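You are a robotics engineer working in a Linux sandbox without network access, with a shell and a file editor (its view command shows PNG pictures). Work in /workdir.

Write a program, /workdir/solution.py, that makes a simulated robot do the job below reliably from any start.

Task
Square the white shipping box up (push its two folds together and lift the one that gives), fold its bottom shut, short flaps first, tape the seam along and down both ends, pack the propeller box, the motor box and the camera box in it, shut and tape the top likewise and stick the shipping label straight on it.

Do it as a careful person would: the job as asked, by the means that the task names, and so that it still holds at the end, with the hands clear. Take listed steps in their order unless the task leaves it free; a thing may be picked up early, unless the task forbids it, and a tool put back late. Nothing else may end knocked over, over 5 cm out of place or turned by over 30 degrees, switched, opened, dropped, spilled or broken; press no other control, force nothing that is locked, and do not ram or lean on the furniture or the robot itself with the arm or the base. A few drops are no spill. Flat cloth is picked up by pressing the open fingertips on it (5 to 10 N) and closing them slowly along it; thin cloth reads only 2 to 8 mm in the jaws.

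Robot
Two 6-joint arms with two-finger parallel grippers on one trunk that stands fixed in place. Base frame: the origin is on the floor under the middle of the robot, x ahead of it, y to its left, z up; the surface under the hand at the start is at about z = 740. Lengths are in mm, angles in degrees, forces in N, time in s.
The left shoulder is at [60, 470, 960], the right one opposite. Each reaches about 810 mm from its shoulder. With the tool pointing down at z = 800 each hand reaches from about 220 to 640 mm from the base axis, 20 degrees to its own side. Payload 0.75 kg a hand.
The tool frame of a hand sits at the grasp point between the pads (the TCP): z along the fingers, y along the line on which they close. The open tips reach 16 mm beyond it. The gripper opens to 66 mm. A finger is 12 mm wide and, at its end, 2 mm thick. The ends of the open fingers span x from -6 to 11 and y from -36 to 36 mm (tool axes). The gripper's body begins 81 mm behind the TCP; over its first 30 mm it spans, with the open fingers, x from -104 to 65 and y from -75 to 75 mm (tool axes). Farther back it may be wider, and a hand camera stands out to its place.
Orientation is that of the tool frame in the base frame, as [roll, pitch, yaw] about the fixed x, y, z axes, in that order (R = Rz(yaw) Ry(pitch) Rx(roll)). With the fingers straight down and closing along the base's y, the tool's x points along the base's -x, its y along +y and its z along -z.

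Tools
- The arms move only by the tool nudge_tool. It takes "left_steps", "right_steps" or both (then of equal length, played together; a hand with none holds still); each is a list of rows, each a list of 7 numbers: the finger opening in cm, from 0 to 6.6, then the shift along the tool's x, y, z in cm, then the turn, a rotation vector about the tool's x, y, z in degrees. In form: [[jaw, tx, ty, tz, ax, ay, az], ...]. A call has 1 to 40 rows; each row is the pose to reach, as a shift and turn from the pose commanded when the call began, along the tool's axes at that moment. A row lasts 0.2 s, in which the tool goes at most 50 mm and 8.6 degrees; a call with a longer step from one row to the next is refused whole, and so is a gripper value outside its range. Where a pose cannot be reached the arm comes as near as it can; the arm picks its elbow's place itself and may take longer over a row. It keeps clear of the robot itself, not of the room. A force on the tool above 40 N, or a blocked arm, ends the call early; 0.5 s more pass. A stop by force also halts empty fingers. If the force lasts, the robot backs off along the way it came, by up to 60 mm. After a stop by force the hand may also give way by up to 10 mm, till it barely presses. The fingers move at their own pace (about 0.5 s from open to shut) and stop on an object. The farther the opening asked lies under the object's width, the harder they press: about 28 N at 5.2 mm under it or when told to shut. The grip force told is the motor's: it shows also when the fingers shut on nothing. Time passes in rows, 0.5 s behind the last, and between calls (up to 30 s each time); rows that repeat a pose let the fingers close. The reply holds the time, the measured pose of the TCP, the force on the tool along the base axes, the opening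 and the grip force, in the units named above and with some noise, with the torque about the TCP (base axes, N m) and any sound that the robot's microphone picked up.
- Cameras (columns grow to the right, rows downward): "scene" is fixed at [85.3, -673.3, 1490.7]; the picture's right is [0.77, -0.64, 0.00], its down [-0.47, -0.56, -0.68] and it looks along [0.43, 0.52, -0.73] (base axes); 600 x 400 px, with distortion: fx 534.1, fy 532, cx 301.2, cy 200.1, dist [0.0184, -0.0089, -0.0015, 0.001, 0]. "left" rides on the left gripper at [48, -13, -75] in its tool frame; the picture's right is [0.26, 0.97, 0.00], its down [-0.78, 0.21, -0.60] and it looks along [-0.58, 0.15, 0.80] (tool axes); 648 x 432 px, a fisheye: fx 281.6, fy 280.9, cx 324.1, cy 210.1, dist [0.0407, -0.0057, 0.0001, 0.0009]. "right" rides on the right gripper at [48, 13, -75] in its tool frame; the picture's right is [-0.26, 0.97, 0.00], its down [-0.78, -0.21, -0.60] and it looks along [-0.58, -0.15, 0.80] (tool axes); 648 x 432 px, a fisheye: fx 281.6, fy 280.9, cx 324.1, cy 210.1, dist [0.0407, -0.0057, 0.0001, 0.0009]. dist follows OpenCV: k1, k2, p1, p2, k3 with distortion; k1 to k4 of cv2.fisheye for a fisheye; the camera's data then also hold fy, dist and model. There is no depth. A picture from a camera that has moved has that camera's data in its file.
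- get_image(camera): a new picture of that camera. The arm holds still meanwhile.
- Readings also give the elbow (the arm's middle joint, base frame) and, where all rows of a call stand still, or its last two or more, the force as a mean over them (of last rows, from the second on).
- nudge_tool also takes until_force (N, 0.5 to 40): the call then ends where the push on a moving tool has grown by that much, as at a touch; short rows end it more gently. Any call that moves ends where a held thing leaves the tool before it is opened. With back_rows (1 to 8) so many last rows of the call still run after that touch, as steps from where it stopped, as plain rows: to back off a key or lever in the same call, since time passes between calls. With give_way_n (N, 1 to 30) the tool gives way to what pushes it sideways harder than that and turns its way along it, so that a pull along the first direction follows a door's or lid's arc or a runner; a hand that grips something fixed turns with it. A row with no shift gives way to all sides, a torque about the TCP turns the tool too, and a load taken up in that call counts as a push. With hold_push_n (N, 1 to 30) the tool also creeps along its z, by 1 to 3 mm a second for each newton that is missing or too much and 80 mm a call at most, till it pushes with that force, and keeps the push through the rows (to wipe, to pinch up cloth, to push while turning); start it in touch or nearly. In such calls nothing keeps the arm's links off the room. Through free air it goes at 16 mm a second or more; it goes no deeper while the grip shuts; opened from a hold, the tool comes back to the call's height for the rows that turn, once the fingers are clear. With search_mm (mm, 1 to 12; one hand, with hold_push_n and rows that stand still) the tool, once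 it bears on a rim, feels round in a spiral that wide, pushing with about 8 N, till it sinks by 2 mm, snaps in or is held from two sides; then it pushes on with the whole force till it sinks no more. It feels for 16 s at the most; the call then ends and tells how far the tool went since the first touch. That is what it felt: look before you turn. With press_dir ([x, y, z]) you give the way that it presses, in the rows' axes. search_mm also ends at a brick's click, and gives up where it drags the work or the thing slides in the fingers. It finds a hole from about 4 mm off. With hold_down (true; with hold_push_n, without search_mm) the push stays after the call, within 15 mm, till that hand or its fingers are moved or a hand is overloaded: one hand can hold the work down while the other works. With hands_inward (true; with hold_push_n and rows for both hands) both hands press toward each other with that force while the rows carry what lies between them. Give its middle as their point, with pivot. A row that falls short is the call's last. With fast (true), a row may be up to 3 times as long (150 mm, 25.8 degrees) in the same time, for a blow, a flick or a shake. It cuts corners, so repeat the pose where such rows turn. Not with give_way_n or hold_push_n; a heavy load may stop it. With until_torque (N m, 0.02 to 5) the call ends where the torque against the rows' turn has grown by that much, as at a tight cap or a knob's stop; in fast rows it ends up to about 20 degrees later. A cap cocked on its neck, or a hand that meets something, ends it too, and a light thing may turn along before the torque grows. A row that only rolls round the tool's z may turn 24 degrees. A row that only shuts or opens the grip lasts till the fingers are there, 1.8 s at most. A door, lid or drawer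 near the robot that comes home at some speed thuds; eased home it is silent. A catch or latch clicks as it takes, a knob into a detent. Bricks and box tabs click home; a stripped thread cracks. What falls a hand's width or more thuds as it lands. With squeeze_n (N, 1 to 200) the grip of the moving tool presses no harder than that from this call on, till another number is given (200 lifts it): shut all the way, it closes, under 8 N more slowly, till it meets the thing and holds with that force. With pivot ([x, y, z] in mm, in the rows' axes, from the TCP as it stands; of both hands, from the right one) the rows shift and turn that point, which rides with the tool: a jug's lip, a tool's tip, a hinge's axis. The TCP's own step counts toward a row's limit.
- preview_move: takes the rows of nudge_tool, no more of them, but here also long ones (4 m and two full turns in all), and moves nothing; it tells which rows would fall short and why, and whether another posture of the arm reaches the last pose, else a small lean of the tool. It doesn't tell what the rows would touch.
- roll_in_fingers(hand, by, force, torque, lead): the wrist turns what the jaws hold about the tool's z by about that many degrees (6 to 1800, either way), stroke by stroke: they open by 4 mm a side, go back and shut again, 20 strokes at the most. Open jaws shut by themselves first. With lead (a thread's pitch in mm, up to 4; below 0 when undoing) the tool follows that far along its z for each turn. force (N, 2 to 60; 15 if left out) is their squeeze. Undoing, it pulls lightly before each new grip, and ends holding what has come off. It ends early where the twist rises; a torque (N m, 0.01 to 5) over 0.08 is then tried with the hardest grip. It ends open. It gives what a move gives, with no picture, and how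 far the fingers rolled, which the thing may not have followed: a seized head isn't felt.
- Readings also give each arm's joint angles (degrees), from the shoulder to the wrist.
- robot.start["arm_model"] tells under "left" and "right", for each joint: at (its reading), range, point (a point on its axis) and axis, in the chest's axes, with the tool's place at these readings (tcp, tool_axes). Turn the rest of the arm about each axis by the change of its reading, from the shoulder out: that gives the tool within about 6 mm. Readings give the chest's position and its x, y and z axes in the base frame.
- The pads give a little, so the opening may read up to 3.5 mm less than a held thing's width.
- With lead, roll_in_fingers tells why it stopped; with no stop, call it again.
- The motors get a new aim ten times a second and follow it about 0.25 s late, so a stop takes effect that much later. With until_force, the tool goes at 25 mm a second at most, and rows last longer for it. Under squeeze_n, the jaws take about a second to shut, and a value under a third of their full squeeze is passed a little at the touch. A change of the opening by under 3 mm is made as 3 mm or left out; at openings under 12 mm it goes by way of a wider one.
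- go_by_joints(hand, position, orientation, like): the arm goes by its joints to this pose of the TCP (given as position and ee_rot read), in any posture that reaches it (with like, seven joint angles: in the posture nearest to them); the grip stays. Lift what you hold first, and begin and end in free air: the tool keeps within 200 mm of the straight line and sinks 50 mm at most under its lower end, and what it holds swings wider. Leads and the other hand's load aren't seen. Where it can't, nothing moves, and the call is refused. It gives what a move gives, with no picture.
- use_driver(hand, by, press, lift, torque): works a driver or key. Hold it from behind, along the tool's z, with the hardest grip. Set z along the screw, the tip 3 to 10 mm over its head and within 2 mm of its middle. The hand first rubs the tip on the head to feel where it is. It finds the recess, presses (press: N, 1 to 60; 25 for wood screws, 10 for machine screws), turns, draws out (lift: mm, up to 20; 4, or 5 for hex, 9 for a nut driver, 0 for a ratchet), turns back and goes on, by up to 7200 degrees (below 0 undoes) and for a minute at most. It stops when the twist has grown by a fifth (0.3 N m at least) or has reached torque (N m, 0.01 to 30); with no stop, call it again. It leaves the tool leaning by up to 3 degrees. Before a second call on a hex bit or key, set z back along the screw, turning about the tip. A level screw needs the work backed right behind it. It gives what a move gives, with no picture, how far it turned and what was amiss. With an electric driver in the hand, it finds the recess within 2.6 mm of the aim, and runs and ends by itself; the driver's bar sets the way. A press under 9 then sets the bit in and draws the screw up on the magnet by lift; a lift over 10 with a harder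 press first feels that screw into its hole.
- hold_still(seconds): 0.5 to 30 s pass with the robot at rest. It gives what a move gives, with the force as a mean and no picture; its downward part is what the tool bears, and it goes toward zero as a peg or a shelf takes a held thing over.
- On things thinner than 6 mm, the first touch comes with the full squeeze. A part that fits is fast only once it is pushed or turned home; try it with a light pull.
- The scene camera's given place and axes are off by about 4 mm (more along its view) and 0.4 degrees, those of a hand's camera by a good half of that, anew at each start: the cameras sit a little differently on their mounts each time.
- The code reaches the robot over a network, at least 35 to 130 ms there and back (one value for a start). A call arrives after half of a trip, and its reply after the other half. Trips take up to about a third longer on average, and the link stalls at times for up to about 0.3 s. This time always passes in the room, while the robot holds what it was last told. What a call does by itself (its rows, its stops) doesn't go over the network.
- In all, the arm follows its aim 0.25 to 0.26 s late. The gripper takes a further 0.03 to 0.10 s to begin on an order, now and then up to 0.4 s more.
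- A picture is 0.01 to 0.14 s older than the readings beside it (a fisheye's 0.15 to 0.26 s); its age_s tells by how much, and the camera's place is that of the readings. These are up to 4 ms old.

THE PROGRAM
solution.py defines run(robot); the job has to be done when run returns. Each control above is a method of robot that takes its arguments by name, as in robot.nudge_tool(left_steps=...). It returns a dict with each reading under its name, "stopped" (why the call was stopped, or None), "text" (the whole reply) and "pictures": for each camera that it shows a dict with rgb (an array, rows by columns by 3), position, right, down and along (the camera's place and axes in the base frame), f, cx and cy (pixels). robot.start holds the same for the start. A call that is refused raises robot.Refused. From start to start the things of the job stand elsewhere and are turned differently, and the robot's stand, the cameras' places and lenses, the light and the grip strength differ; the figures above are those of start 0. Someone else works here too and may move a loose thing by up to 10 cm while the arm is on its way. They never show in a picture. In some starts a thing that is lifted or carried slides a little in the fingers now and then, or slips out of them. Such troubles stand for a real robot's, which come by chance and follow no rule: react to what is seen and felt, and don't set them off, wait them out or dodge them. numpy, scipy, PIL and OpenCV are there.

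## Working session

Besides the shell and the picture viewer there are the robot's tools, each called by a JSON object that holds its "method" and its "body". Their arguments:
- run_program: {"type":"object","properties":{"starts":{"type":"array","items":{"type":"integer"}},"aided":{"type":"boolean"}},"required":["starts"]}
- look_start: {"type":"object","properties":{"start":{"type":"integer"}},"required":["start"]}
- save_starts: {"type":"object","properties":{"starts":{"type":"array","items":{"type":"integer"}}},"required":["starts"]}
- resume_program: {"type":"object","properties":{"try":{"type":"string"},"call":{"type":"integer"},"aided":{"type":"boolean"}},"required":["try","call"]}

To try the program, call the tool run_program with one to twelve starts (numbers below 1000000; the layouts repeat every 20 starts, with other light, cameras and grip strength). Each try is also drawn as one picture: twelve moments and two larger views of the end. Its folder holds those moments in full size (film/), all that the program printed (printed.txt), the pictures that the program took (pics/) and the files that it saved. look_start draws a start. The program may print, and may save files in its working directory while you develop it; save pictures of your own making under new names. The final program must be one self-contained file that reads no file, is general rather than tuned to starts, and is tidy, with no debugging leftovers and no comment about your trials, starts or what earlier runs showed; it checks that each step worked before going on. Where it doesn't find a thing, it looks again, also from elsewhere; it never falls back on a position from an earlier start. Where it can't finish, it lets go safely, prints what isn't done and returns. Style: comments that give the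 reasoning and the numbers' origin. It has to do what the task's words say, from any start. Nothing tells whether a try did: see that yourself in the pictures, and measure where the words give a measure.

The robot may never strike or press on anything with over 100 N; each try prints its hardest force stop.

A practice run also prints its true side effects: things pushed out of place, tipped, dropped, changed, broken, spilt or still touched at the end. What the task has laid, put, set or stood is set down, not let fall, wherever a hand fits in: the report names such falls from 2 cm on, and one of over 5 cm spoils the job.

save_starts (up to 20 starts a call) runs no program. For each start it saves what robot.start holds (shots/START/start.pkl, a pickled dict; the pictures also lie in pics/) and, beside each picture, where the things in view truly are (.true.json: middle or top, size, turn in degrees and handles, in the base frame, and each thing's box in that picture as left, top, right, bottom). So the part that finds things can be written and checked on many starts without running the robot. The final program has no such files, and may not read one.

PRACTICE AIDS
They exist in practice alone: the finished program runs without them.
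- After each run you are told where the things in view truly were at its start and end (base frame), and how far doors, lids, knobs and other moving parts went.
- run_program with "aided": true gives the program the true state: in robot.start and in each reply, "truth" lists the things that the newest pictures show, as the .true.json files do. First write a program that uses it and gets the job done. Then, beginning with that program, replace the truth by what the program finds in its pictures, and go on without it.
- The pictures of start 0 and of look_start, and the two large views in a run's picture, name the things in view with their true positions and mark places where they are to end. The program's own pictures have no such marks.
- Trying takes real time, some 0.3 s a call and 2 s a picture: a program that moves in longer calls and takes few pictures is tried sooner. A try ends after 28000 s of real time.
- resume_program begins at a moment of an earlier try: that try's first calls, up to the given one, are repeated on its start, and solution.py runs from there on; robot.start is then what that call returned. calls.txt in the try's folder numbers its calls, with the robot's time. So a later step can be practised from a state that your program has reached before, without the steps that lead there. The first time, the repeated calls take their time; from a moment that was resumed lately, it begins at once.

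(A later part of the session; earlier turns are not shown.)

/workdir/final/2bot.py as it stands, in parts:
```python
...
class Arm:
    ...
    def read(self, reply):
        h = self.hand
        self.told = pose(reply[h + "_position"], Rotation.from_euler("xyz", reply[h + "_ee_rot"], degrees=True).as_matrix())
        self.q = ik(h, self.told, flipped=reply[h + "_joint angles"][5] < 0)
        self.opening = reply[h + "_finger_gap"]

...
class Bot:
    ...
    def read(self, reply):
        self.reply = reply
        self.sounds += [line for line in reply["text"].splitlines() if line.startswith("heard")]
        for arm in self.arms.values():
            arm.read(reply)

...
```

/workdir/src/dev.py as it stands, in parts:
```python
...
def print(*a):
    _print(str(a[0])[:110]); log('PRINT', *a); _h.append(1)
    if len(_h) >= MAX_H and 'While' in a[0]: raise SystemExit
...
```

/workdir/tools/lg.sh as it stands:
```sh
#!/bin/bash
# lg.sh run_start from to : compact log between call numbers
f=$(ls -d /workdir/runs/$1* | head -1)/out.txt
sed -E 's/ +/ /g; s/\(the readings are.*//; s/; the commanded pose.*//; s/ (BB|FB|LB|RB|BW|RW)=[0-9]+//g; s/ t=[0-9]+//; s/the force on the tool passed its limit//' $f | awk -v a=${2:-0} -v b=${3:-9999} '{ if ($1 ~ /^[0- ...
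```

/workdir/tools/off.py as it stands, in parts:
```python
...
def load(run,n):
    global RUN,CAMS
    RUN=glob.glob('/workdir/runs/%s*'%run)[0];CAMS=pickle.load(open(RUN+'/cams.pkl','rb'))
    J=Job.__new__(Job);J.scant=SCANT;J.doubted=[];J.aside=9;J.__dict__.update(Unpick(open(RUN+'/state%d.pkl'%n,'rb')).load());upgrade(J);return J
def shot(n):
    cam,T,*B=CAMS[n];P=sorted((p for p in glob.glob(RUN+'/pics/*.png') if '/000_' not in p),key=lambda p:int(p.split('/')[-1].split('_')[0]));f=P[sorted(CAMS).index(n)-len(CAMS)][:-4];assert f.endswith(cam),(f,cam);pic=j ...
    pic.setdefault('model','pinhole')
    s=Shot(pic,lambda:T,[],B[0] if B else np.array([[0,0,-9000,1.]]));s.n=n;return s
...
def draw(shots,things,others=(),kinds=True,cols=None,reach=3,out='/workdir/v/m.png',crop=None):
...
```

```bash
cd /workdir && cat final/5things.py; W=170 tools/lg.sh 166_start113 400 460; cat tools/off.py
```

```text
# ---------------------------------------------------------------------------------------------------------------
# The things of the job. Their sizes were measured in the pictures.


def cuboid(size, centre=(0, 0, 0)):
    return np.array(list(itertools.product((-0.5, 0.5), repeat=3))) * size + centre


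class Thing:
    """A rigid thing, on the table (`where` holds x, y and its turn) or in a hand (`slip` is how it has slid there).

    `shapes` are its coloured solids, `own_blocks` the room that it takes, `levels` the heights and colours by which it is
    sought, within `region` and `turns`. After a fall it may rest in any of its `stances`.
    """

    mass, middle, tip, width, shaded, sunk = 0.05, np.zeros(3), np.zeros(3), 0.0, False, 0.0
    stance, stances, tilt = None, [], np.eye(3)

    def __init__(self, name):
        self.name, self.holder, self.in_hand, self.met, self.packed, self.lost = name, None, None, 0.0, False, False
        # Jaws fix a thing along their own y; it slides across that and turns about it.
        self.where, self.slip = Unknown([60, 60, 30]), Unknown([6, 1.5, 6, 2, 8, 2])

    @property
    def unknowns(self):
        return [self.slip if self.holder else self.where]

    def frame(self):
        if self.holder:
            return self.holder.pose @ nudged(self.slip.value) @ self.in_hand
        x, y, turn = self.where.value[:3]
        return pose([x, y, self.height], rz(turn) @ self.tilt)

    def frames(self):
        return [self.frame()] * len(self.shapes)

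    def solids(self):
        return [(apply(T, corners), colour) for T, (corners, colour) in zip(self.frames(), self.shapes)]

    def blocks(self):
        return [(self.frame() @ T, half) for T, half in self.own_blocks]

    def own_balls(self):
        return fill(self.own_blocks)

    def ascent(self, grasp):
        """The poses through which it is lifted, relative to where it lies."""
        return [pose(height * Z) for height in (8, 40, 75)]

    def rest(self, stance):
        self.stance = stance

    def at(self, *where, stance=None):
        """A copy that stands elsewhere, for planning."""
        twin = copy.copy(self)
        twin.holder, twin.where = None, Unknown(self.where.spread, [*where, *self.where.value[len(where):]])
        if stance:
            twin.rest(stance)
        return twin

    def guesses(self):
        twins = (self.at(stance=stance) for stance in self.stances)
        return [self.at()] + [twin for twin in twins if max(gap(twin.frame(), self.frame())) > 1]

    def leanings(self):
        """Copies that stand for the ways in which it may lean on something after a fall."""
        return []

    def become(self, twin):
        self.rest(twin.stance)
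        self.where.expect(twin.where.value)
        self.met = twin.met

    def taken_by(self, arm, in_hand):
        self.holder, self.in_hand, arm.held = arm, in_hand, self
        self.slip.expect(0)

    def set_free(self):
        T = self.frame()
        self.where.expect([*T[:2, 3], heading(T[:, 0]), *self.where.value[3:]])
        self.rest(self.stance)
        self.holder.held = self.holder = None


class Ware(Thing):
    """One of the three small boxes.

    Its slot: x, y and turn in the shipping box, the roll that keeps the hand off the near flap, and how far from its
    middle it is held. The hand fits in only with its rail along the box, so the wares lie crosswise; and they keep to
    the middle, where the short flaps do not reach when they are creased.
    """

    region, turns = ((160, 700), (-250, 450)), np.arange(-90, 90, 5)

    def __init__(self, name, size, colour, slot):
        super().__init__(name)
        self.colour, self.slot = colour, slot
        a, b, c = size
        self.stances = [sides for sides in dict.fromkeys([size, (a, c, b), (b, c, a)]) if sides[2] < 2 * sides[0]]
        self.rest(size)

    def rest(self, stance):
        """A stance is the length, width and height that it then has."""
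        self.stance, self.size, self.width, self.height = stance, vec(*stance), stance[1], TABLE + stance[2] / 2
        self.shapes, self.own_blocks = [(cuboid(stance), self.colour)], [block([0, 0, 0], stance)]
        self.levels, self.own_balls = [(TABLE + stance[2] - 8, self.colour)], fill(self.own_blocks)


class Gun(Thing):
    """The tape gun: x from the handle to the head, z across the roll, away from the plate. Its tip is the roller's axis.

    `where` also holds its height over the table, its pitch and its roll.
    """

    mass, middle, tip, width = 0.45, vec(22, -3, 0), vec(137.5, -52, 0), 21.0
    region, turns = ((160, 720), (-780, 200)), np.arange(0, 360, 4)
    roll, hub = (np.array([rz(a) @ [r, 0, z] for a in range(0, 360, 10) for z in zs]) + [35, 7, 0] for r, zs in ((54, (-24, 24)), (38, (24, 24.1))))
    handle = np.vstack([cuboid(size, [-89, -17, 0]) for size in ([127, 21, 26], [123, 11, 36])])
    plate = np.array([(x, y, z) for x, y in ((-42, -32), (-42, 24), (64, 25), (145, -46), (132, -55)) for z in (-29, -27)])
    own_blocks = [block([35, 7, 0], [108, 56, 56], rz(a)) for a in (0, 60, 120)] + [
        block([-89, -17, 0], [127, 22, 36]), block([113, -35, 0], [85, 28, 56], rz(-35)), block([-25, 0, -26], [50, 50, 6])]
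    # For each side that it can rest on: height, pitch and roll, and how far above their middles roll and handle show best.
    stances = {"plate": (29, 0, 0, 21, 11), "hub": (27, -3.5, 180, -4, 8), "roller": (48, -8, 90, 10, 1), "roll": (48, -21, -90, 11, -2)}

    def __init__(self):
        super().__init__("tape gun")
        self.where = Unknown([60, 60, 30, 0.01, 0.01, 0.01])
        self.rest("plate")

    @property
    def height(self):
        return TABLE + self.where.value[3]

    @property
    def tilt(self):
        return ry(self.where.value[4]) @ rx(self.where.value[5])

    @property
    def levels(self):
        return zip(apply(self.frame(), [[35, 7, 0], [-89, -17, 0]])[:, 2] + self.stances[self.stance][3:], (ORANGE, BLUE))

    def rest(self, stance):
        self.stance = stance
        self.where.expect([*self.where.value[:3], *self.stances[stance][:3]])

    def rests_on(self, stance):
        return max(gap(self.frame(), self.at(stance=stance).frame())) < 7

    def leanings(self):
        """Handle or head may be propped up while the other end is on the table. A fit is free to change the guessed tilt."""
        for stance, angle in itertools.product(self.stances, (-30, -15, 15, 30)):
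            twin = self.at(stance=stance)
            flat, propped = ((apply(pose(R=ry(a) @ twin.tilt), self.own_balls[:, :3])[:, 2] - self.own_balls[:, 3]).min() for a in (0, angle))
            twin.where = Unknown([60, 60, 30, 15, 15, 15], twin.where.value + [0, 0, 0, flat - propped, angle, 0])
            yield twin

    def become(self, twin):
        super().become(twin)
        if self.rests_on(self.stance):
            self.rest(self.stance)

    @property
    def shapes(self):
        """A hand that has its camera on the side of the head sees the hub, whose dark rim is the clearest outline."""
        if self.holder and self.in_hand[0, 0] > 0:
            return [(self.hub, BLUE)]
        return [(self.roll, ORANGE), (self.handle, BLUE)] + [(self.plate, WHITE)] * (self.stance == "hub")

    def raised(self, angle, back=0, up=0):
        """Its pose relative to where it lies, when it is raised by the handle while the head stays on the table."""
        side = -1 if self.stance == "hub" else 1
        head = vec(149, 0, -28 * side)
        return pose(head + [-back, 0, up * side], ry(angle * side)) @ pose(-head)

    def ascent(self, grasp):
        """A weak grip lets the head sag unless it hangs by 40 degrees or more. That is harmless in the plain grasp."""
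        if grasp[0, 0] < 0:
            return super().ascent(grasp)
        return [self.raised(*stage) for stage in ((3,), (16,), (29,), (42, 0, 1), (52, 35, 15), (62, 105, 40))]


class Label(Thing):
    """The label on its feeder: x points from its free end, which overhangs by 24 mm, to the end that sticks."""

    mass, height, levels = 0.0, TABLE + 75, [(TABLE + 75, WHITE)]
    region, turns = ((330, 750), (-80, 360)), np.arange(-60, 61, 4)
    shapes, own_blocks = [(cuboid([114, 76, 0.2]), WHITE)], [block([0, 0, 0], [114, 76, 4])]


class Feeder(Thing):
    """It is placed by the label on it."""

    height, shapes, own_blocks = TABLE + 37.5, [], [block([26, 0, 0], [118, 120, 75])]


class Leaflet(Thing):
    """It stands like a roof, with the ridge along y."""

    height, levels = TABLE, [(TABLE + 5, WHITE), (TABLE + 60, WHITE)]
    region, turns = ((560, 920), (-420, 60)), np.arange(-30, 31, 3)
    shapes = [(np.array([[x, y, z] for y in (-210, 210) for x, z in ((-96.5, 0), (96.5, 0), (0, 265))]), WHITE)]
    own_blocks = [block([side * 43.5, 0, 131], [10, 420, 282], ry(-side * 20)) for side in (1, -1)]


LONG, SHORT, CARD, FLAP = 220.0, 150.0, 3.5, 75.0    # inside
LONG_HINGE, SHORT_HINGE = 50.5, 46.5                 # from the walls' middle: the short flaps fold under the long ones
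HINGES = (SHORT_HINGE, SHORT_HINGE, LONG_HINGE, LONG_HINGE)


class Box(Thing):
    """The shipping box. Its y runs along the long walls, its z along the tube, toward the flaps that are worked on.

    `where` also holds the corner angle (0 flat, 90 square), `flaps` the angles (0 upright, 90 shut) of those flaps at
    +y, -y, +x and -x. It lies on the long wall at -x, stands on its open top flaps, or stands on its shut bottom.
    """

    region = (200, 600), (-330, 100)
    shapes = [(part, WHITE) for length, hinge in zip((SHORT, SHORT, LONG, LONG), HINGES) for part in (
        cuboid([CARD, length, 2 * hinge], [CARD / 2, 0, 0]), *[cuboid([CARD, length - 6, FLAP], [0, 0, FLAP / 2])] * 2)]

    def __init__(self):
        super().__init__("shipping box")
        self.where, self.flaps = Unknown([60, 60, 30, 10], [0, 0, 0, 2]), Unknown([3] * 4)
        self.stance = "lying"

    @property
    def unknowns(self):
        return [self.where] if self.stance == "lying" else [self.where, self.flaps]

    @property
    def height(self):
        return TABLE + {"lying": CARD, "on flaps": LONG_HINGE + FLAP, "on bottom": LONG_HINGE + CARD / 2}[self.stance]

    @property
    def turns(self):
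        return np.arange(-45, 46 if self.stance == "lying" else 135, 3)

    @property
    def shaded(self):
        return self.stance != "lying"

    @property
    def levels(self):
        return [(self.height + dz, WHITE) for dz in ((3 + SHORT / 2 * sin(self.corner - 2),) if self.stance == "lying" else (-40, 40))]

    @property
    def corner(self):
        return self.where.value[3]

    def is_shut(self):
        """Only tape keeps the long flaps this flat."""
        return self.flaps.value[2:].min() > 75

    def ground(self):
        """On the table, under the middle of the tube or, while it lies, of the wall that it lies on."""
        x, y, turn = self.where.value[:3]
        return pose([x, y, TABLE], rz(turn))

    def frame(self):
        T = shifted(self.ground(), (self.height - TABLE) * Z)
        return T @ pose(R=ry(-90)) @ pose(rz(self.corner) @ (-SHORT / 2 * Y)) if self.stance == "lying" else T

    def rim(self):
        """Level with the hinges of the long flaps; shut, these lie with half their thickness above it."""
        return self.frame() @ pose(LONG_HINGE * Z)

    def frames(self):
        middle, across = self.frame(), rz(self.corner) @ -Y
        walls = [pose(LONG / 2 * Y, rz(self.corner)), pose(-LONG / 2 * Y, rz(self.corner + 180)),
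                 pose(SHORT / 2 * across), pose(-SHORT / 2 * across, rz(180))]
        below = rx(180) @ ry(-90 * (self.stance == "on bottom"))
        return [middle @ wall @ part for wall, hinge, angle in zip(walls, HINGES, self.flaps.value) for part in (
            np.eye(4), pose([CARD / 2, 0, hinge], ry(-angle)), pose([CARD / 2, 0, -hinge], below))]

    def blocks(self):
        return [(T @ pose(corners.mean(axis=0)), np.ptp(corners, axis=0) / 2) for T, (corners, _) in zip(self.frames(), self.shapes)]

    def balls(self):
        return np.vstack([moved(T, balls) for T, balls in zip(self.frames(), PANEL_BALLS)])

    def inner_points(self):
        """Points on the walls, well inside their edges."""
        spots = np.array([(CARD / 2, y, z) for y in np.linspace(-1, 1, 9) for z in np.linspace(-42, 42, 5)])
        return np.vstack([apply(T, spots * [1, length / 2 - 6, 1]) for T, length in zip(self.frames()[::3], (SHORT, SHORT, LONG, LONG))])

    def floor_points(self):
        """Points inside the upright box, level with the tops of the wares."""
        return apply(self.ground(), [(x, y, 36) for x in range(-70, 71, 7) for y in range(-105, 106, 7)])

    def tape_track(self):
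        """Points that the tape has to cover on the seam and on each end, with the normals there."""
        rim = self.rim()
        seam = apply(rim, [(x, y, CARD) for x in (-9, 9) for y in range(-104, 105, 8)]), rim[:3, 2]
        return [seam] + [(apply(rim, [(x, side * (LONG / 2 + CARD), z) for x in (-9, 9) for z in range(-40, -9, 5)]), side * rim[:3, 1]) for side in (1, -1)]

    def footing(self):
        """The corners on which it rests."""
        if self.stance == "lying":
            return apply(self.ground(), cuboid([2 * LONG_HINGE, LONG + SHORT, 0], [0, -SHORT / 2, 0]))
        return np.vstack([apply(T, [[0, -LONG / 2, 0], [0, LONG / 2, 0]]) for T in self.frames()[6::3]])

    def at(self, *where, corner=None, stance=None, flaps=None):
        twin = super().at(*where, stance=stance)
        twin.where.expect([*twin.where.value[:3], twin.corner if corner is None else corner])
        twin.flaps = Unknown(self.flaps.spread, self.flaps.value if flaps is None else flaps)
        return twin

    def become(self, twin):
        super().become(twin)
        self.flaps.expect(twin.flaps.value)


PANEL_BALLS = [fill([block(corners.mean(axis=0), np.ptp(corners, axis=0))]) for corners, _ in Box.shapes]
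 419 look on bottom [359.8 -17. 38.4 92.3] fl [1. 0. 3. 3.] met 0.60 | off [5.6 4. 0.2] yaw 129.0 tilt 90 LW=87
 419 flare shippi room 31 ((12, 12),)
 437 look on bottom [360.2 -17.3 38.8 92.4] fl [ 1. 1. -32. -32.] met 0.62 | off [6.4 4.2 0.2] yaw 129.0 tilt 90 BT=-31 FT=-32 LW=87
STEP 437 pack the propeller box cpu=66
 437 pick propel room 29 ()
PRINT While trying to pack the propeller box: the propeller box is not in the fingers.
 458 look on bottom [360.1 -17.8 38.9 92.3] fl [ 1. 1. -32. -31.] met 0.70 | off [6.2 3.8 0.2] yaw 129.0 tilt 90 BT=-31 FT=-32 LW=87
 share 2 651 0.00
"""offline view of a run: J=load(run,state); shot(n); draw(shots,things)"""
import sys,pickle,glob,json,os
from PIL import Image,ImageDraw
for f in sorted(glob.glob('/workdir/final/[1-9]*.py')): exec(compile(open(f).read(),f,'exec'))
np.set_printoptions(suppress=True,linewidth=200,precision=1)
class Unpick(pickle.Unpickler):
    def persistent_load(s,k): return None if k=='robot' else globals()[k]
def load(run,n):
    global RUN,CAMS
    RUN=glob.glob('/workdir/runs/%s*'%run)[0];CAMS=pickle.load(open(RUN+'/cams.pkl','rb'))
    J=Job.__new__(Job);J.scant=SCANT;J.doubted=[];J.aside=9;J.__dict__.update(Unpick(open(RUN+'/state%d.pkl'%n,'rb')).load());upgrade(J);return J
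def shot(n):
    cam,T,*B=CAMS[n];P=sorted((p for p in glob.glob(RUN+'/pics/*.png') if '/000_' not in p),key=lambda p:int(p.split('/')[-1].split('_')[0]));f=P[sorted(CAMS).index(n)-len(CAMS)][:-4];assert f.endswith(cam),(f,cam);pic=json.load(open(f+'.json'));pic['rgb']=np.array(Image.open(f+'.png').convert('RGB'))
    pic.setdefault('model','pinhole')
    s=Shot(pic,lambda:T,[],B[0] if B else np.array([[0,0,-9000,1.]]));s.n=n;return s
PAL=np.array([(0,110,0),(255,255,255),(255,255,0),(255,0,0),(0,0,255),(255,140,0),(90,90,90),(0,0,0),(140,80,20)],np.uint8)
def draw(shots,things,others=(),kinds=True,cols=None,reach=3,out='/workdir/v/m.png',crop=None):
    rows=[]
    for s in shots:
        im=s.rgb.copy();pts=[]
        for t,(solid,P,N,off) in edge_matches(s,things,others,reach).items():
            for p,o in zip(s.pixels(P),off):
                if np.isfinite(p).all(): cv2.circle(im,(int(round(p[0])),int(round(p[1]))),1,(0,255,255) if abs(o)<1.5 else (255,0,255),-1);pts.append(p)
        ims=[im]+([PAL[s.kind]] if kinds else [])
        if crop and pts:
            c=np.clip(np.mean(pts,axis=0),crop/2,np.array(im.shape[1::-1])-crop/2).astype(int);ims=[i[c[1]-crop//2:c[1]+crop//2,c[0]-crop//2:c[0]+crop//2] for i in ims]
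        else: ims=[np.pad(i,((0,432-i.shape[0]),(0,648-i.shape[1]),(0,0))) for i in ims]
        ims[0]=cv2.putText(np.ascontiguousarray(ims[0]),str(s.n),(3,14),0,0.5,(255,255,0));rows.append(np.hstack(ims))
    cols=cols or 1;rows+=[rows[0]*0]*(-len(rows)%cols)
    Image.fromarray(np.vstack([np.hstack(rows[k:k+cols]) for k in range(0,len(rows),cols)])).save(out)
exec(open('/workdir/tools/why.py').read())
def upgrade(job):
    for t in [job.gun, job.gun_home]:
        if len(t.where.value) == 3:
            t.where = Unknown([60, 60, 30, .01, .01, .01], [*t.where.value, 0, 0, 0]); [t.__dict__.pop(k, 0) for k in ('tilt', 'height', 'levels')]; t.rest(t.stance or 'plate')
    for t in [*job.things, *job.wares, job.label, job.gun_home]: t.__dict__.setdefault('lost', False)
    for w in job.wares:
        if w.stance is None: w.__dict__.update({k: v for k, v in Ware(w.name, tuple(int(x) for x in w.size), w.shapes[0][1], w.slot).__dict__.items() if k in ('colour', 'stances', 'stance')})
```

```bash
cd /workdir && cat final/4see.py | sed -n 1,312p
```

```text
# ---------------------------------------------------------------------------------------------------------------
# Seeing. Things are convex solids of known size and colour. Their outlines are matched to the edges in the
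# pictures, and one least-squares fit places the things and the cameras (and so corrects the arms' readings).

MAT, WHITE, YELLOW, RED, BLUE, ORANGE, OTHER, UNSEEN, BROWN = range(9)
TAPE = ORANGE, YELLOW, BROWN    # in the shade it is paler, and in the mat's green light less red
# Shade and glare take a thing's colour. What each then looks like, and against which colours it still stands out:
FADING = {WHITE: (OTHER, MAT), BLUE: ((WHITE, OTHER), (MAT, *TAPE)), ORANGE: (BROWN, (MAT, WHITE, BLUE))}


def project(cam, pose_cam, pts):
    """Pixels of base-frame points; NaN for those that the lens does not show."""
    p = apply(inv(pose_cam), np.atleast_2d(pts))
    k = cam["dist"]
    if cam["model"] == "fisheye":
        r = np.maximum(np.hypot(p[:, 0], p[:, 1]), 1e-9)
        t = np.arctan2(r, p[:, 2])
        t2 = t * t
        s = t * (1 + t2 * (k[0] + t2 * (k[1] + t2 * (k[2] + t2 * k[3])))) / r
        x, y = p[:, 0] * s, p[:, 1] * s
    else:
        z = np.maximum(p[:, 2], 1.0)
        a, b = np.clip(p[:, 0] / z, -1.5, 1.5), np.clip(p[:, 1] / z, -1.5, 1.5)
        r2 = a * a + b * b
        s = 1 + r2 * (k[0] + r2 * (k[1] + r2 * k[4]))
        x = a * s + 2 * k[2] * a * b + k[3] * (r2 + 2 * a * a)
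        y = b * s + k[2] * (r2 + 2 * b * b) + 2 * k[3] * a * b
    return np.column_stack([cam["f"] * x + cam["cx"], cam["fy"] * y + cam["cy"]])


def rays(cam, pose_cam, px):
    px = np.asarray(px, float).reshape(-1, 1, 2)
    K = np.array([[cam["f"], 0, cam["cx"]], [0, cam["fy"], cam["cy"]], [0, 0, 1]])
    undistort = cv2.fisheye.undistortPoints if cam["model"] == "fisheye" else cv2.undistortPoints
    n = undistort(px, K, np.asarray(cam["dist"], float)).reshape(-1, 2)
    d = np.column_stack([n, np.ones(len(n))])
    return d / np.linalg.norm(d, axis=1, keepdims=True) @ pose_cam[:3, :3].T


def told_pose(cam):
    R = np.column_stack([cam["right"], cam["down"], cam["along"]])
    u, _, vt = np.linalg.svd(R)
    return pose(cam["position"], u @ vt)


def colours(rgb):
    """Colour class of each pixel. Logarithms of channel ratios do not change with brightness."""
    level = np.log(cv2.GaussianBlur(rgb, (0, 0), 0.8).astype(np.float32) + 4)
    green = level[..., 1]
    r, b = level[..., 0] - green, level[..., 2] - green
    mat = (r + b < -0.25) & (r + b > -0.7) & (np.abs(r - b + 0.13) < 0.33)
    lit = green > 3.5
    shade = np.median(green[mat & lit]) if (mat & lit).sum() > 3000 else 4.7
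    kinds = {MAT: mat & lit,
             WHITE: (np.abs(r + b) < 0.2) & (np.abs(r - b) < 0.33) & (green > shade - 0.1),
             YELLOW: (b < -0.5) & (r < -0.27 * b) & (r > -0.2),
             ORANGE: (b < -0.47) & (r > -0.27 * b) & (r < -0.9 * b),
             RED: (r > 0.35) & (b > -0.4 * r) & (b < 0.3),
             BLUE: (b - r > 0.6) & (b > 0.22),
             BROWN: (r - b > 0.42) & (r > 0) & lit}
    return np.select(list(kinds.values()), list(kinds), OTHER).astype(np.uint8)


class Shot:
    """A picture, and the camera's pose as a function of the unknowns. `balls` cover the robot."""

    def __init__(self, picture, carrier, unknowns, balls):
        self.lens, self.rgb, self.carrier = picture, picture["rgb"], carrier
        self.play = Unknown([0.7] * 3 + [0.12] * 3)
        self.unknowns = [*unknowns, self.play]
        height, width = self.rgb.shape[:2]
        coarse = np.mgrid[2:height:4, 2:width:4][::-1].transpose(1, 2, 0)
        T = self.frames()[0]
        sight = self.sight = rays(picture, T, coarse)
        balls = balls[np.linalg.norm(balls[:, :3] - T[:3, 3], axis=1) > balls[:, 3] + 12]
        to_ball = balls[:, :3] - T[:3, 3]
        distance = np.linalg.norm(to_ball, axis=1)
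        cover = np.cos(np.arcsin(balls[:, 3] / distance) + np.radians(1.5))
        hidden = (sight @ (to_ball.T / distance) > cover).any(axis=1)
        # The fisheyes are black beyond some 63 degrees from their axis.
        hidden |= sight @ T[:3, 2] < np.cos(np.radians(61))
        self.kind = colours(self.rgb)
        self.kind[cv2.resize(hidden.reshape(coarse.shape[:2]).astype(np.uint8), (width, height), interpolation=cv2.INTER_NEAREST) > 0] = UNSEEN

    def frames(self):
        return [self.carrier() @ nudged(self.play.value)]

    def pixels(self, points):
        return project(self.lens, self.frames()[0], points)

    def kind_at(self, px):
        px = np.clip(px, -9, 9999).astype(np.float32)
        return cv2.remap(self.kind, px[..., 0], px[..., 1], cv2.INTER_NEAREST, borderValue=UNSEEN)

    def covered_by(self, things):
        """Which of the sight lines, one to every fourth pixel each way, meet the things."""
        eye = self.frames()[0][:3, 3]
        cones = [outline(apply(T, cuboid(2 * half)), eye)[1] for thing in things for T, half in thing.blocks()]
        return np.any([within(normals, self.sight) for normals in cones], axis=0)


def outline(corners, eye):
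    """The silhouette of a convex solid: its corners from the eye, and outward normals of the planes through its sides."""
    sight = corners - eye
    middle = sight.mean(axis=0)
    flat = sight @ axes_zx(middle, [0.3, 0.9, 0.1])
    flat = 1000 * flat[:, :2] / np.maximum(flat[:, 2:], 5)
    ring = sight[cv2.convexHull(flat.astype(np.float32), returnPoints=False).ravel()]
    normals = np.cross(ring, np.roll(ring, -1, axis=0))
    normals /= np.maximum(np.linalg.norm(normals, axis=1, keepdims=True), 1e-9)
    return ring, normals * -np.sign(normals @ middle)[:, None]


def within(normals, sight):
    return (sight @ normals.T < 0).all(axis=1)


def border(inside, outside):
    """Where along lines of half-pixel steps the one kind lies 2.5 to 4 pixels before and the other as far after."""
    return inside[:, :-16] & inside[:, 3:-13] & outside[:, 16:] & outside[:, 13:-3]


def edge_matches(shot, things, others, reach):
    """Samples the things' outlines and seeks each sample's edge up to `reach` pixels along its normal.

    Gives per thing: the solid's number, the point, its normal, and how far out the edge was seen (pixels; NaN if not).
    """
    T, f = shot.frames()[0], shot.lens["f"]
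    eye = T[:3, 3]
    cones = [(thing, k, colour, *outline(corners, eye)) for thing in [*things, *others] for k, (corners, colour) in enumerate(thing.solids())]
    found = {}
    for thing in things:
        parts = []
        for owner, k, colour, ring, normals in cones:
            if owner is thing:
                side = np.roll(ring, -1, axis=0) - ring
                ends = np.cumsum(np.linalg.norm(np.cross(ring, side), axis=1) / (ring ** 2).sum(axis=1) * f)
                along = np.interp(np.arange(2.0, ends[-1], 4.0), np.r_[0, ends], np.arange(len(ends) + 1))
                i = along.astype(int)
                parts.append(np.column_stack([ring[i] + (along - i)[:, None] * side[i], normals[i], np.tile([k, colour], (len(i), 1))]))
        sight, normal, (solid, colour) = (lambda a: (a[:, :3], a[:, 3:6], a[:, 6:].T.astype(int)))(np.vstack(parts))
        pixel = np.linalg.norm(sight, axis=1, keepdims=True) / f
        free = sight @ T[:3, 2] > 0.3 * f * pixel[:, 0]
        for out in (0.3, 4 + reach / 2):
            for cone in cones:
                free &= ~within(cone[4], sight + out * pixel * normal)
        px = project(shot.lens, T, eye + sight)
        free &= shot.kind_at(px[None])[0] != UNSEEN if len(px) else free
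        if free.sum() < 3:
            continue
        sight, normal, solid, colour, pixel, px = (a[free] for a in (sight, normal, solid, colour, pixel, px))
        across = project(shot.lens, T, eye + sight + pixel * normal) - px
        steps = np.arange(-reach - 4, reach + 4.1, 0.5)
        line = (px[:, None] + across[:, None] * steps[:, None]).astype(np.float32)
        kind = shot.kind_at(line)
        own = kind == colour[:, None]
        edge = border(own, ~own & (kind != UNSEEN))
        for true, (faded, around) in FADING.items():
            edge |= border(own | np.isin(kind, faded), np.isin(kind, around)) & (colour[:, None] == true)
        rgb = cv2.remap(shot.rgb, line[..., 0], line[..., 1], cv2.INTER_LINEAR).astype(np.float32)
        change = np.linalg.norm(rgb[:, 10:-6] - rgb[:, 6:-10], axis=2)
        steps = steps[8:-8]
        score = change * edge * np.exp(-(steps / reach) ** 2)
        rows, j = np.arange(len(px)), np.clip(score.argmax(axis=1), 1, len(steps) - 2)
        before, peak, after = (change[rows, j + d] for d in (-1, 0, 1))
        offset = steps[j] + 0.5 * np.clip(0.5 * (before - after) / np.minimum(before - 2 * peak + after, -1e-3), -1, 1)
        good = (score.max(axis=1) > 8) & (peak >= np.maximum(before, after) - 2)
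        found[thing] = (solid, eye + sight, normal, np.where(good, offset, np.nan))
    return found


def twists(owner, columns, size):
    """How the owner's frames shift and turn (about the origin) with each of the free unknowns."""
    back = np.array([inv(T) for T in owner.frames()])
    out = np.zeros((len(back), 6, size))
    for unknown in owner.unknowns:
        for k, column in enumerate(columns.get(unknown, ())):
            unknown.value[k] += 1e-3
            D = (np.array(owner.frames()) @ back - np.eye(4)) / 1e-3
            unknown.value[k] -= 1e-3
            out[:, :, column] = np.column_stack([D[:, :3, 3], D[:, 2, 1], D[:, 0, 2], D[:, 1, 0]])
    return out


def adjust(matches, free, scatter):
    """One robust Gauss-Newton step on the `free` unknowns. `matches` holds what edge_matches gave for each shot."""
    ends = np.cumsum([len(u.value) for u in free])
    columns = {u: range(end - len(u.value), end) for u, end in zip(free, ends)}
    moves = {thing: twists(thing, columns, ends[-1]) for thing in {t for found in matches.values() for t in found}}
    J, offsets = [np.zeros((0, ends[-1]))], [np.zeros(0)]
    for shot, found in matches.items():
        eye, camera = shot.frames()[0][:3, 3], twists(shot, columns, ends[-1])
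        for thing, match in found.items():
            solid, point, normal, offset = (a[np.isfinite(match[3])] for a in match)
            slope = normal * shot.lens["f"] / np.linalg.norm(point - eye, axis=1, keepdims=True)
            J.append(np.einsum("ni,nik->nk", np.hstack([slope, np.cross(point, slope)]), (moves[thing] - camera)[solid]))
            offsets.append(offset)
    J, offsets = np.vstack(J), np.concatenate(offsets)
    firm = np.concatenate([u.spread for u in free]) ** -2.0
    pull = firm * np.concatenate([u.expected - u.value for u in free])
    step = np.zeros(ends[-1])
    for soft in scatter * vec(4, 2, 1.4, 1, 1):
        weight = 1 / (soft ** 2 + (offsets - J @ step) ** 2) / 3
        normal_matrix = J.T @ (weight[:, None] * J) + np.diag(firm)
        step = np.linalg.solve(normal_matrix, J.T @ (weight * offsets) + pull)
    doubt = np.sqrt(np.diag(np.linalg.inv(normal_matrix)))
    for u in free:
        u.value += step[columns[u]]
        u.doubt = doubt[columns[u]]


# How far (pixels) the edges are sought in each round of a fit.
NEAR, WIDE = (14, 10, 7, 5, 3, 3), (28, 20, 14, 10, 7, 5, 3, 3)


def fit(shots, things, others=(), also=(), reaches=NEAR):
    """Fits the things (and the unknowns in `also`) to the shots; each then has the share of its outline that was met."""
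    free = [u for thing in things for u in thing.unknowns] + [shot.play for shot in shots] + list(also)
    for reach in reaches:
        matches = {shot: edge_matches(shot, things, others, reach) for shot in shots}
        adjust(matches, free, max(0.5, reach / 7))
    for thing in things:
        offsets = np.concatenate([found[thing][3] for found in matches.values() if thing in found] + [np.full(10, np.nan)])
        thing.met = np.mean(np.abs(np.nan_to_num(offsets, nan=9)) < 1.5)


def seek(shots, thing, cell=4.0):
    """Copies of the thing, where its cross-sections have its colour in all shots and their surroundings have not.

    End for end a thing may look much the same, so each third of a full turn has its own copy.
    """
    turns, solids = thing.turns, thing.at(0, 0, 0).solids()
    rim = int(max(np.linalg.norm(corners[:, :2], axis=1).max() for corners, _ in solids) / cell) + 7
    xs, ys = (np.arange(low - rim * cell, high + rim * cell, cell) for low, high in thing.region)
    scores = np.zeros((len(turns), len(xs), len(ys)), np.float32)
    for z, colour in thing.levels:
        grid = np.stack([*np.meshgrid(xs, ys, indexing="ij"), np.full(scores.shape[1:], z)], axis=2).reshape(-1, 3)
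        votes, voters = np.full(scores.shape[1:], 0.1, np.float32), np.full(scores.shape[1:], 0.3, np.float32)
        for shot in shots:
            kind = shot.kind_at(shot.pixels(grid).reshape(len(xs), len(ys), 2))
            votes += (kind == colour) + (kind == (BROWN if colour == ORANGE else OTHER)) * max(thing.shaded, 0.6 * (colour in (BLUE, ORANGE)))
            voters += kind != UNSEEN
        # Closing fills in the lettering.
        cover, section = cv2.morphologyEx(votes / voters, cv2.MORPH_CLOSE, np.ones((7, 7), np.uint8)), []
        for corners in (corners for corners, c in solids if c == colour):
            height = corners[:, 2] - z
            section += [p for p, h in zip(corners, height) if abs(h) < 7]
            section += [a + (b - a) * ha / (ha - hb) for a, ha in zip(corners, height) for b, hb in zip(corners, height) if ha < 0 < hb]
        for k, turn in enumerate(turns):
            ring = cv2.convexHull(np.round(16 * ((np.array(section) @ rz(turn).T)[:, 1::-1] / cell + rim)).astype(np.int32))
            body = cv2.fillConvexPoly(np.zeros((2 * rim + 1,) * 2, np.uint8), ring, 1, shift=4)
            around = cv2.dilate(body, np.ones((9, 9), np.uint8)) - body
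            inner = body - cv2.erode(body, np.ones((13, 13), np.uint8))
            scores[k] += cv2.filter2D(cover ** 2, -1, inner / inner.sum() - around / around.sum())
    count = max(1, round(np.ptp(turns) / 120))
    for sector, score in zip(np.array_split(turns, count), np.array_split(scores[:, rim:-rim, rim:-rim], count)):
        k, i, j = np.unravel_index(score.argmax(), score.shape)
        yield thing.at(xs[i + rim], ys[j + rim], sector[k])


def blobs(shot, thing):
    """Sight lines (camera axes) to patches on the mat that have the thing's colour and about its size."""
    (corners, colour), T = thing.shapes[0], shot.frames()[0]
    patch = cv2.morphologyEx((shot.kind == colour).astype(np.uint8), cv2.MORPH_CLOSE, np.ones((5, 5), np.uint8))
    found = []
    for contour in cv2.findContours(patch, cv2.RETR_EXTERNAL, cv2.CHAIN_APPROX_SIMPLE)[0]:
        moments = cv2.moments(cv2.convexHull(contour))
        if moments["m00"] < 100:
            continue
        px = vec(moments["m10"], moments["m01"]) / moments["m00"]
        sight = rays(shot.lens, T, px)[0]
        distance = (thing.height - T[2, 3]) / min(sight[2], -0.05)
        ring = contour[:, 0] - px
        around = shot.kind_at((px + ring * (1 + 5 / np.linalg.norm(ring + 1e-3, axis=1, keepdims=True)))[None])
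        area = moments["m00"] * (distance / shot.lens["f"]) ** 2 / np.prod(np.ptp(corners, axis=0)[:2])
        if np.mean(around == MAT) > 0.6 and 0.5 < area < 2.5 and distance < 1100:
            found.append((sight @ T[:3, :3], T[:3, 3] + distance * sight))
    return found


def rough_fit(shots, goods, unknowns):
    """A first correction of the readings, which may be 8 degrees off, from the middles of the coloured boxes."""
    seen = {(shot, thing): blobs(shot, thing) for shot in shots for thing in goods}
    for thing in goods:
        spots = np.array([spot[:2] for shot in shots for _, spot in seen[shot, thing]]).reshape(-1, 2)
        spots = spots[(np.abs(spots - [400, 150]) < [300, 350]).all(axis=1)]
        if len(spots):
            support = np.exp(-np.linalg.norm(spots[:, None] - spots, axis=2) ** 2 / 60 ** 2).sum(axis=1)
            thing.where.expect([*spots[support.argmax()], 0])
    for gate in (80, 50, 30, 20, 12):
        matches = {shot: {} for shot in shots}
        for (shot, thing), patches in seen.items():
            T, middle = shot.frames()[0], thing.frame()[:3, 3]
            axes = axes_zx(middle - T[:3, 3], T[:3, 0])
            for sight, _ in patches:
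                offset = shot.lens["f"] * (T[:3, :3] @ sight) @ axes[:, :2]
                if np.linalg.norm(offset) < gate:
                    matches[shot][thing] = (np.zeros(2, int), np.array([middle, middle]), axes[:, :2].T, offset)
        adjust(matches, [thing.where for thing in goods] + unknowns, gate / 10)


def share(shots, points, colour, outward=None, unseen=0):
    """The share of the points that have this colour (or one of these) in some shot, among those that any shot shows.

    Points on a face with the normal `outward` count only in the shots that face it.
    """
    facing = [shot for shot in shots if outward is None or unit(shot.frames()[0][:3, 3] - points.mean(axis=0)) @ outward > 0.3]
    kinds = np.array([shot.kind_at(shot.pixels(points)[None])[0] for shot in facing] + [np.full(len(points), UNSEEN)])
    seen = (kinds != UNSEEN).any(axis=0).sum()
    return np.isin(kinds, colour).any(axis=0).sum() / seen if seen else unseen
```

```bash
cd /workdir && rm -f v/m.png; cat > /tmp/a.py <<'E'
exec(open('/workdir/tools/off.py').read())
J=load('166_start119',697)
ns=[n for n in sorted(CAMS) if 600<n<665]
print([(n,CAMS[n][0]) for n in ns])
w=J.wares[2]
print(w.where.value,w.stance)
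sel=[n for n in ns if n<630]
draw([shot(n) for n in sel[-6:]],[w],[J.box],kinds=False,cols=3)
E
python3 /tmp/a.py
```

```text
[(603, 'left'), (606, 'left'), (614, 'scene'), (615, 'left'), (616, 'right'), (619, 'scene'), (620, 'left'), (621, 'right'), (625, 'left'), (627, 'left'), (629, 'left'), (631, 'left'), (633, 'left'), (635, 'left'), (637, 'left'), (639, 'left'), (641, 'left'), (643, 'left'), (646, 'right'), (648, 'right'), (650, 'right'), (652, 'right'), (654, 'right'), (656, 'right'), (658, 'right'), (660, 'right'), (662, 'right'), (664, 'scene')]
[515.6  12.2  48.1] (48, 34, 70)
```

View /workdir/v/m.png

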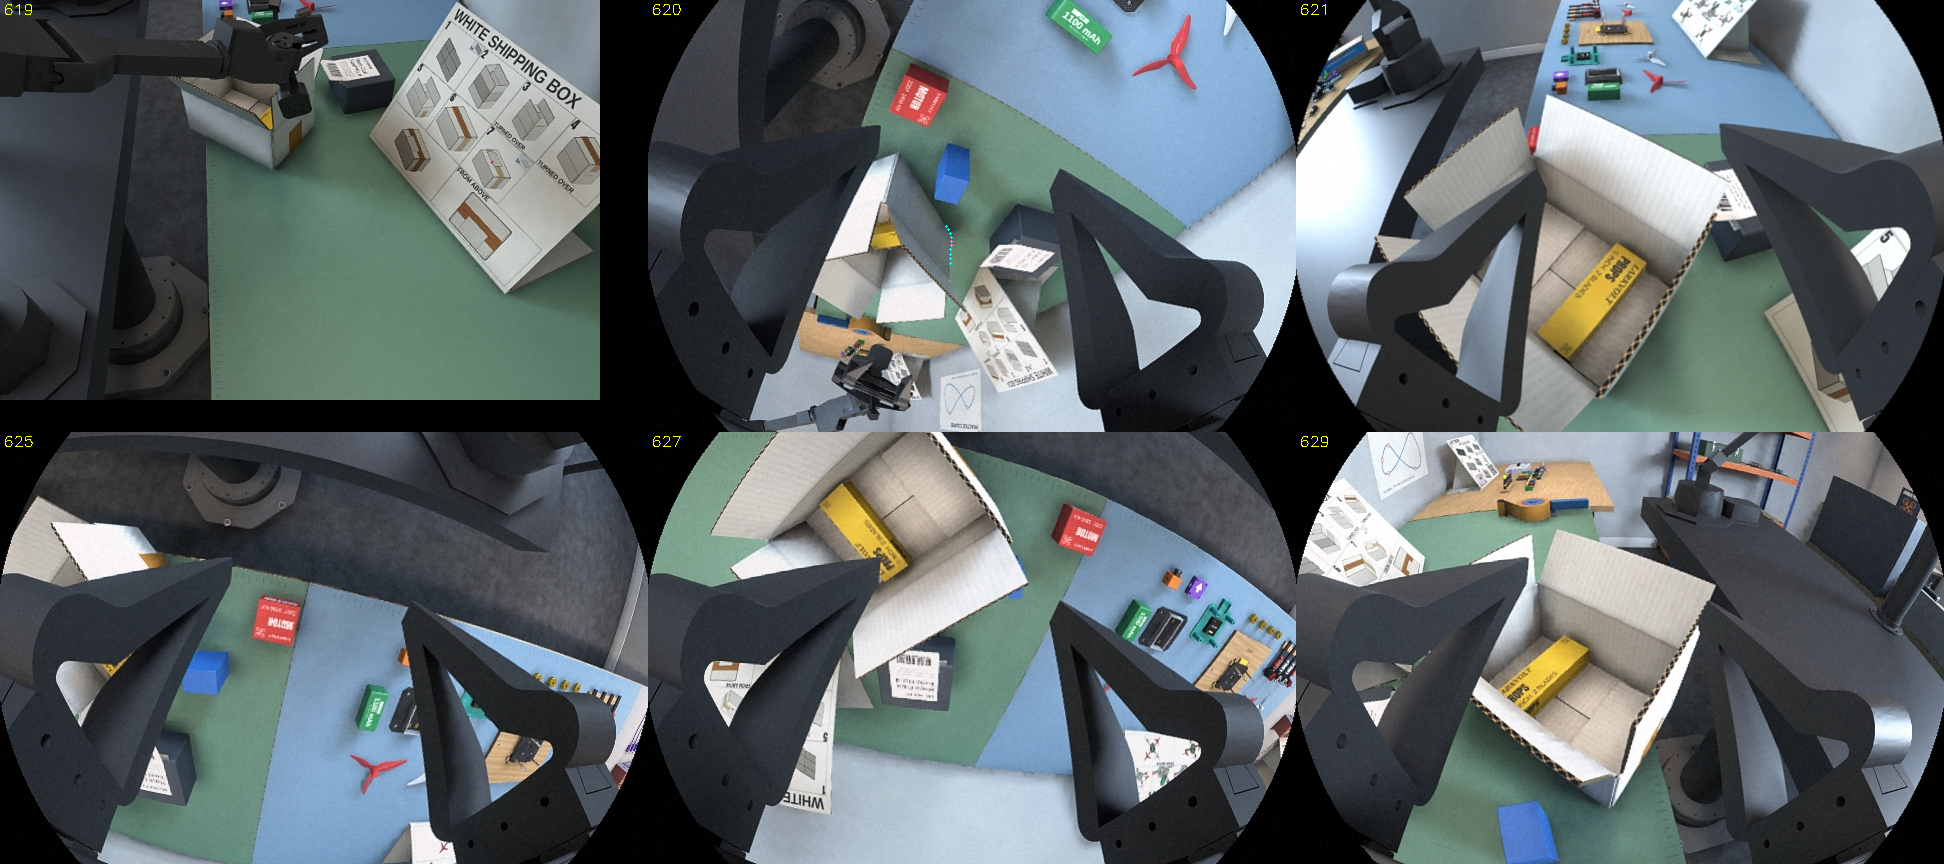

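```bash
cd /workdir && rm -f v/m.png; cat > /tmp/a.py <<'E'
exec(open('/workdir/tools/off.py').read())
J=load('166_start113',437)
ns=[n for n in sorted(CAMS) if 437<n<500]
print([(n,CAMS[n][0]) for n in ns])
w=J.wares[0]
print(w.where.value,w.stance)
sel=[n for n in ns if CAMS[n][0]=='left']
draw([shot(n) for n in sel[:9]],[w],[J.box],kinds=False,cols=3)
E
python3 /tmp/a.py; sed -n '438,456p' runs/166_start113/calls.txt | cut -c1-220
```

```text
[(441, 'left'), (443, 'left'), (456, 'scene'), (457, 'left'), (458, 'right'), (461, 'scene'), (462, 'left'), (463, 'right'), (467, 'left'), (474, 'left'), (480, 'left'), (482, 'left'), (484, 'left'), (485, 'scene'), (486, 'left'), (492, 'left'), (496, 'scene'), (497, 'left'), (498, 'right')]
[449.9 279.8  -0.3] (140, 44, 30)
438 802.3 s nudge_tool
439 803.7 s nudge_tool
440 806.8 s nudge_tool
441 807.0 s get_image
442 808.6 s nudge_tool
443 808.8 s get_image
444 810.7 s nudge_tool
445 811.8 s nudge_tool
446 812.6 s nudge_tool
447 813.5 s nudge_tool
448 814.4 s nudge_tool
449 815.2 s nudge_tool
450 817.2 s nudge_tool
451 818.7 s nudge_tool
452 821.5 s nudge_tool
453 824.8 s nudge_tool
454 827.6 s nudge_tool
455 829.1 s nudge_tool
456 829.2 s get_image
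```

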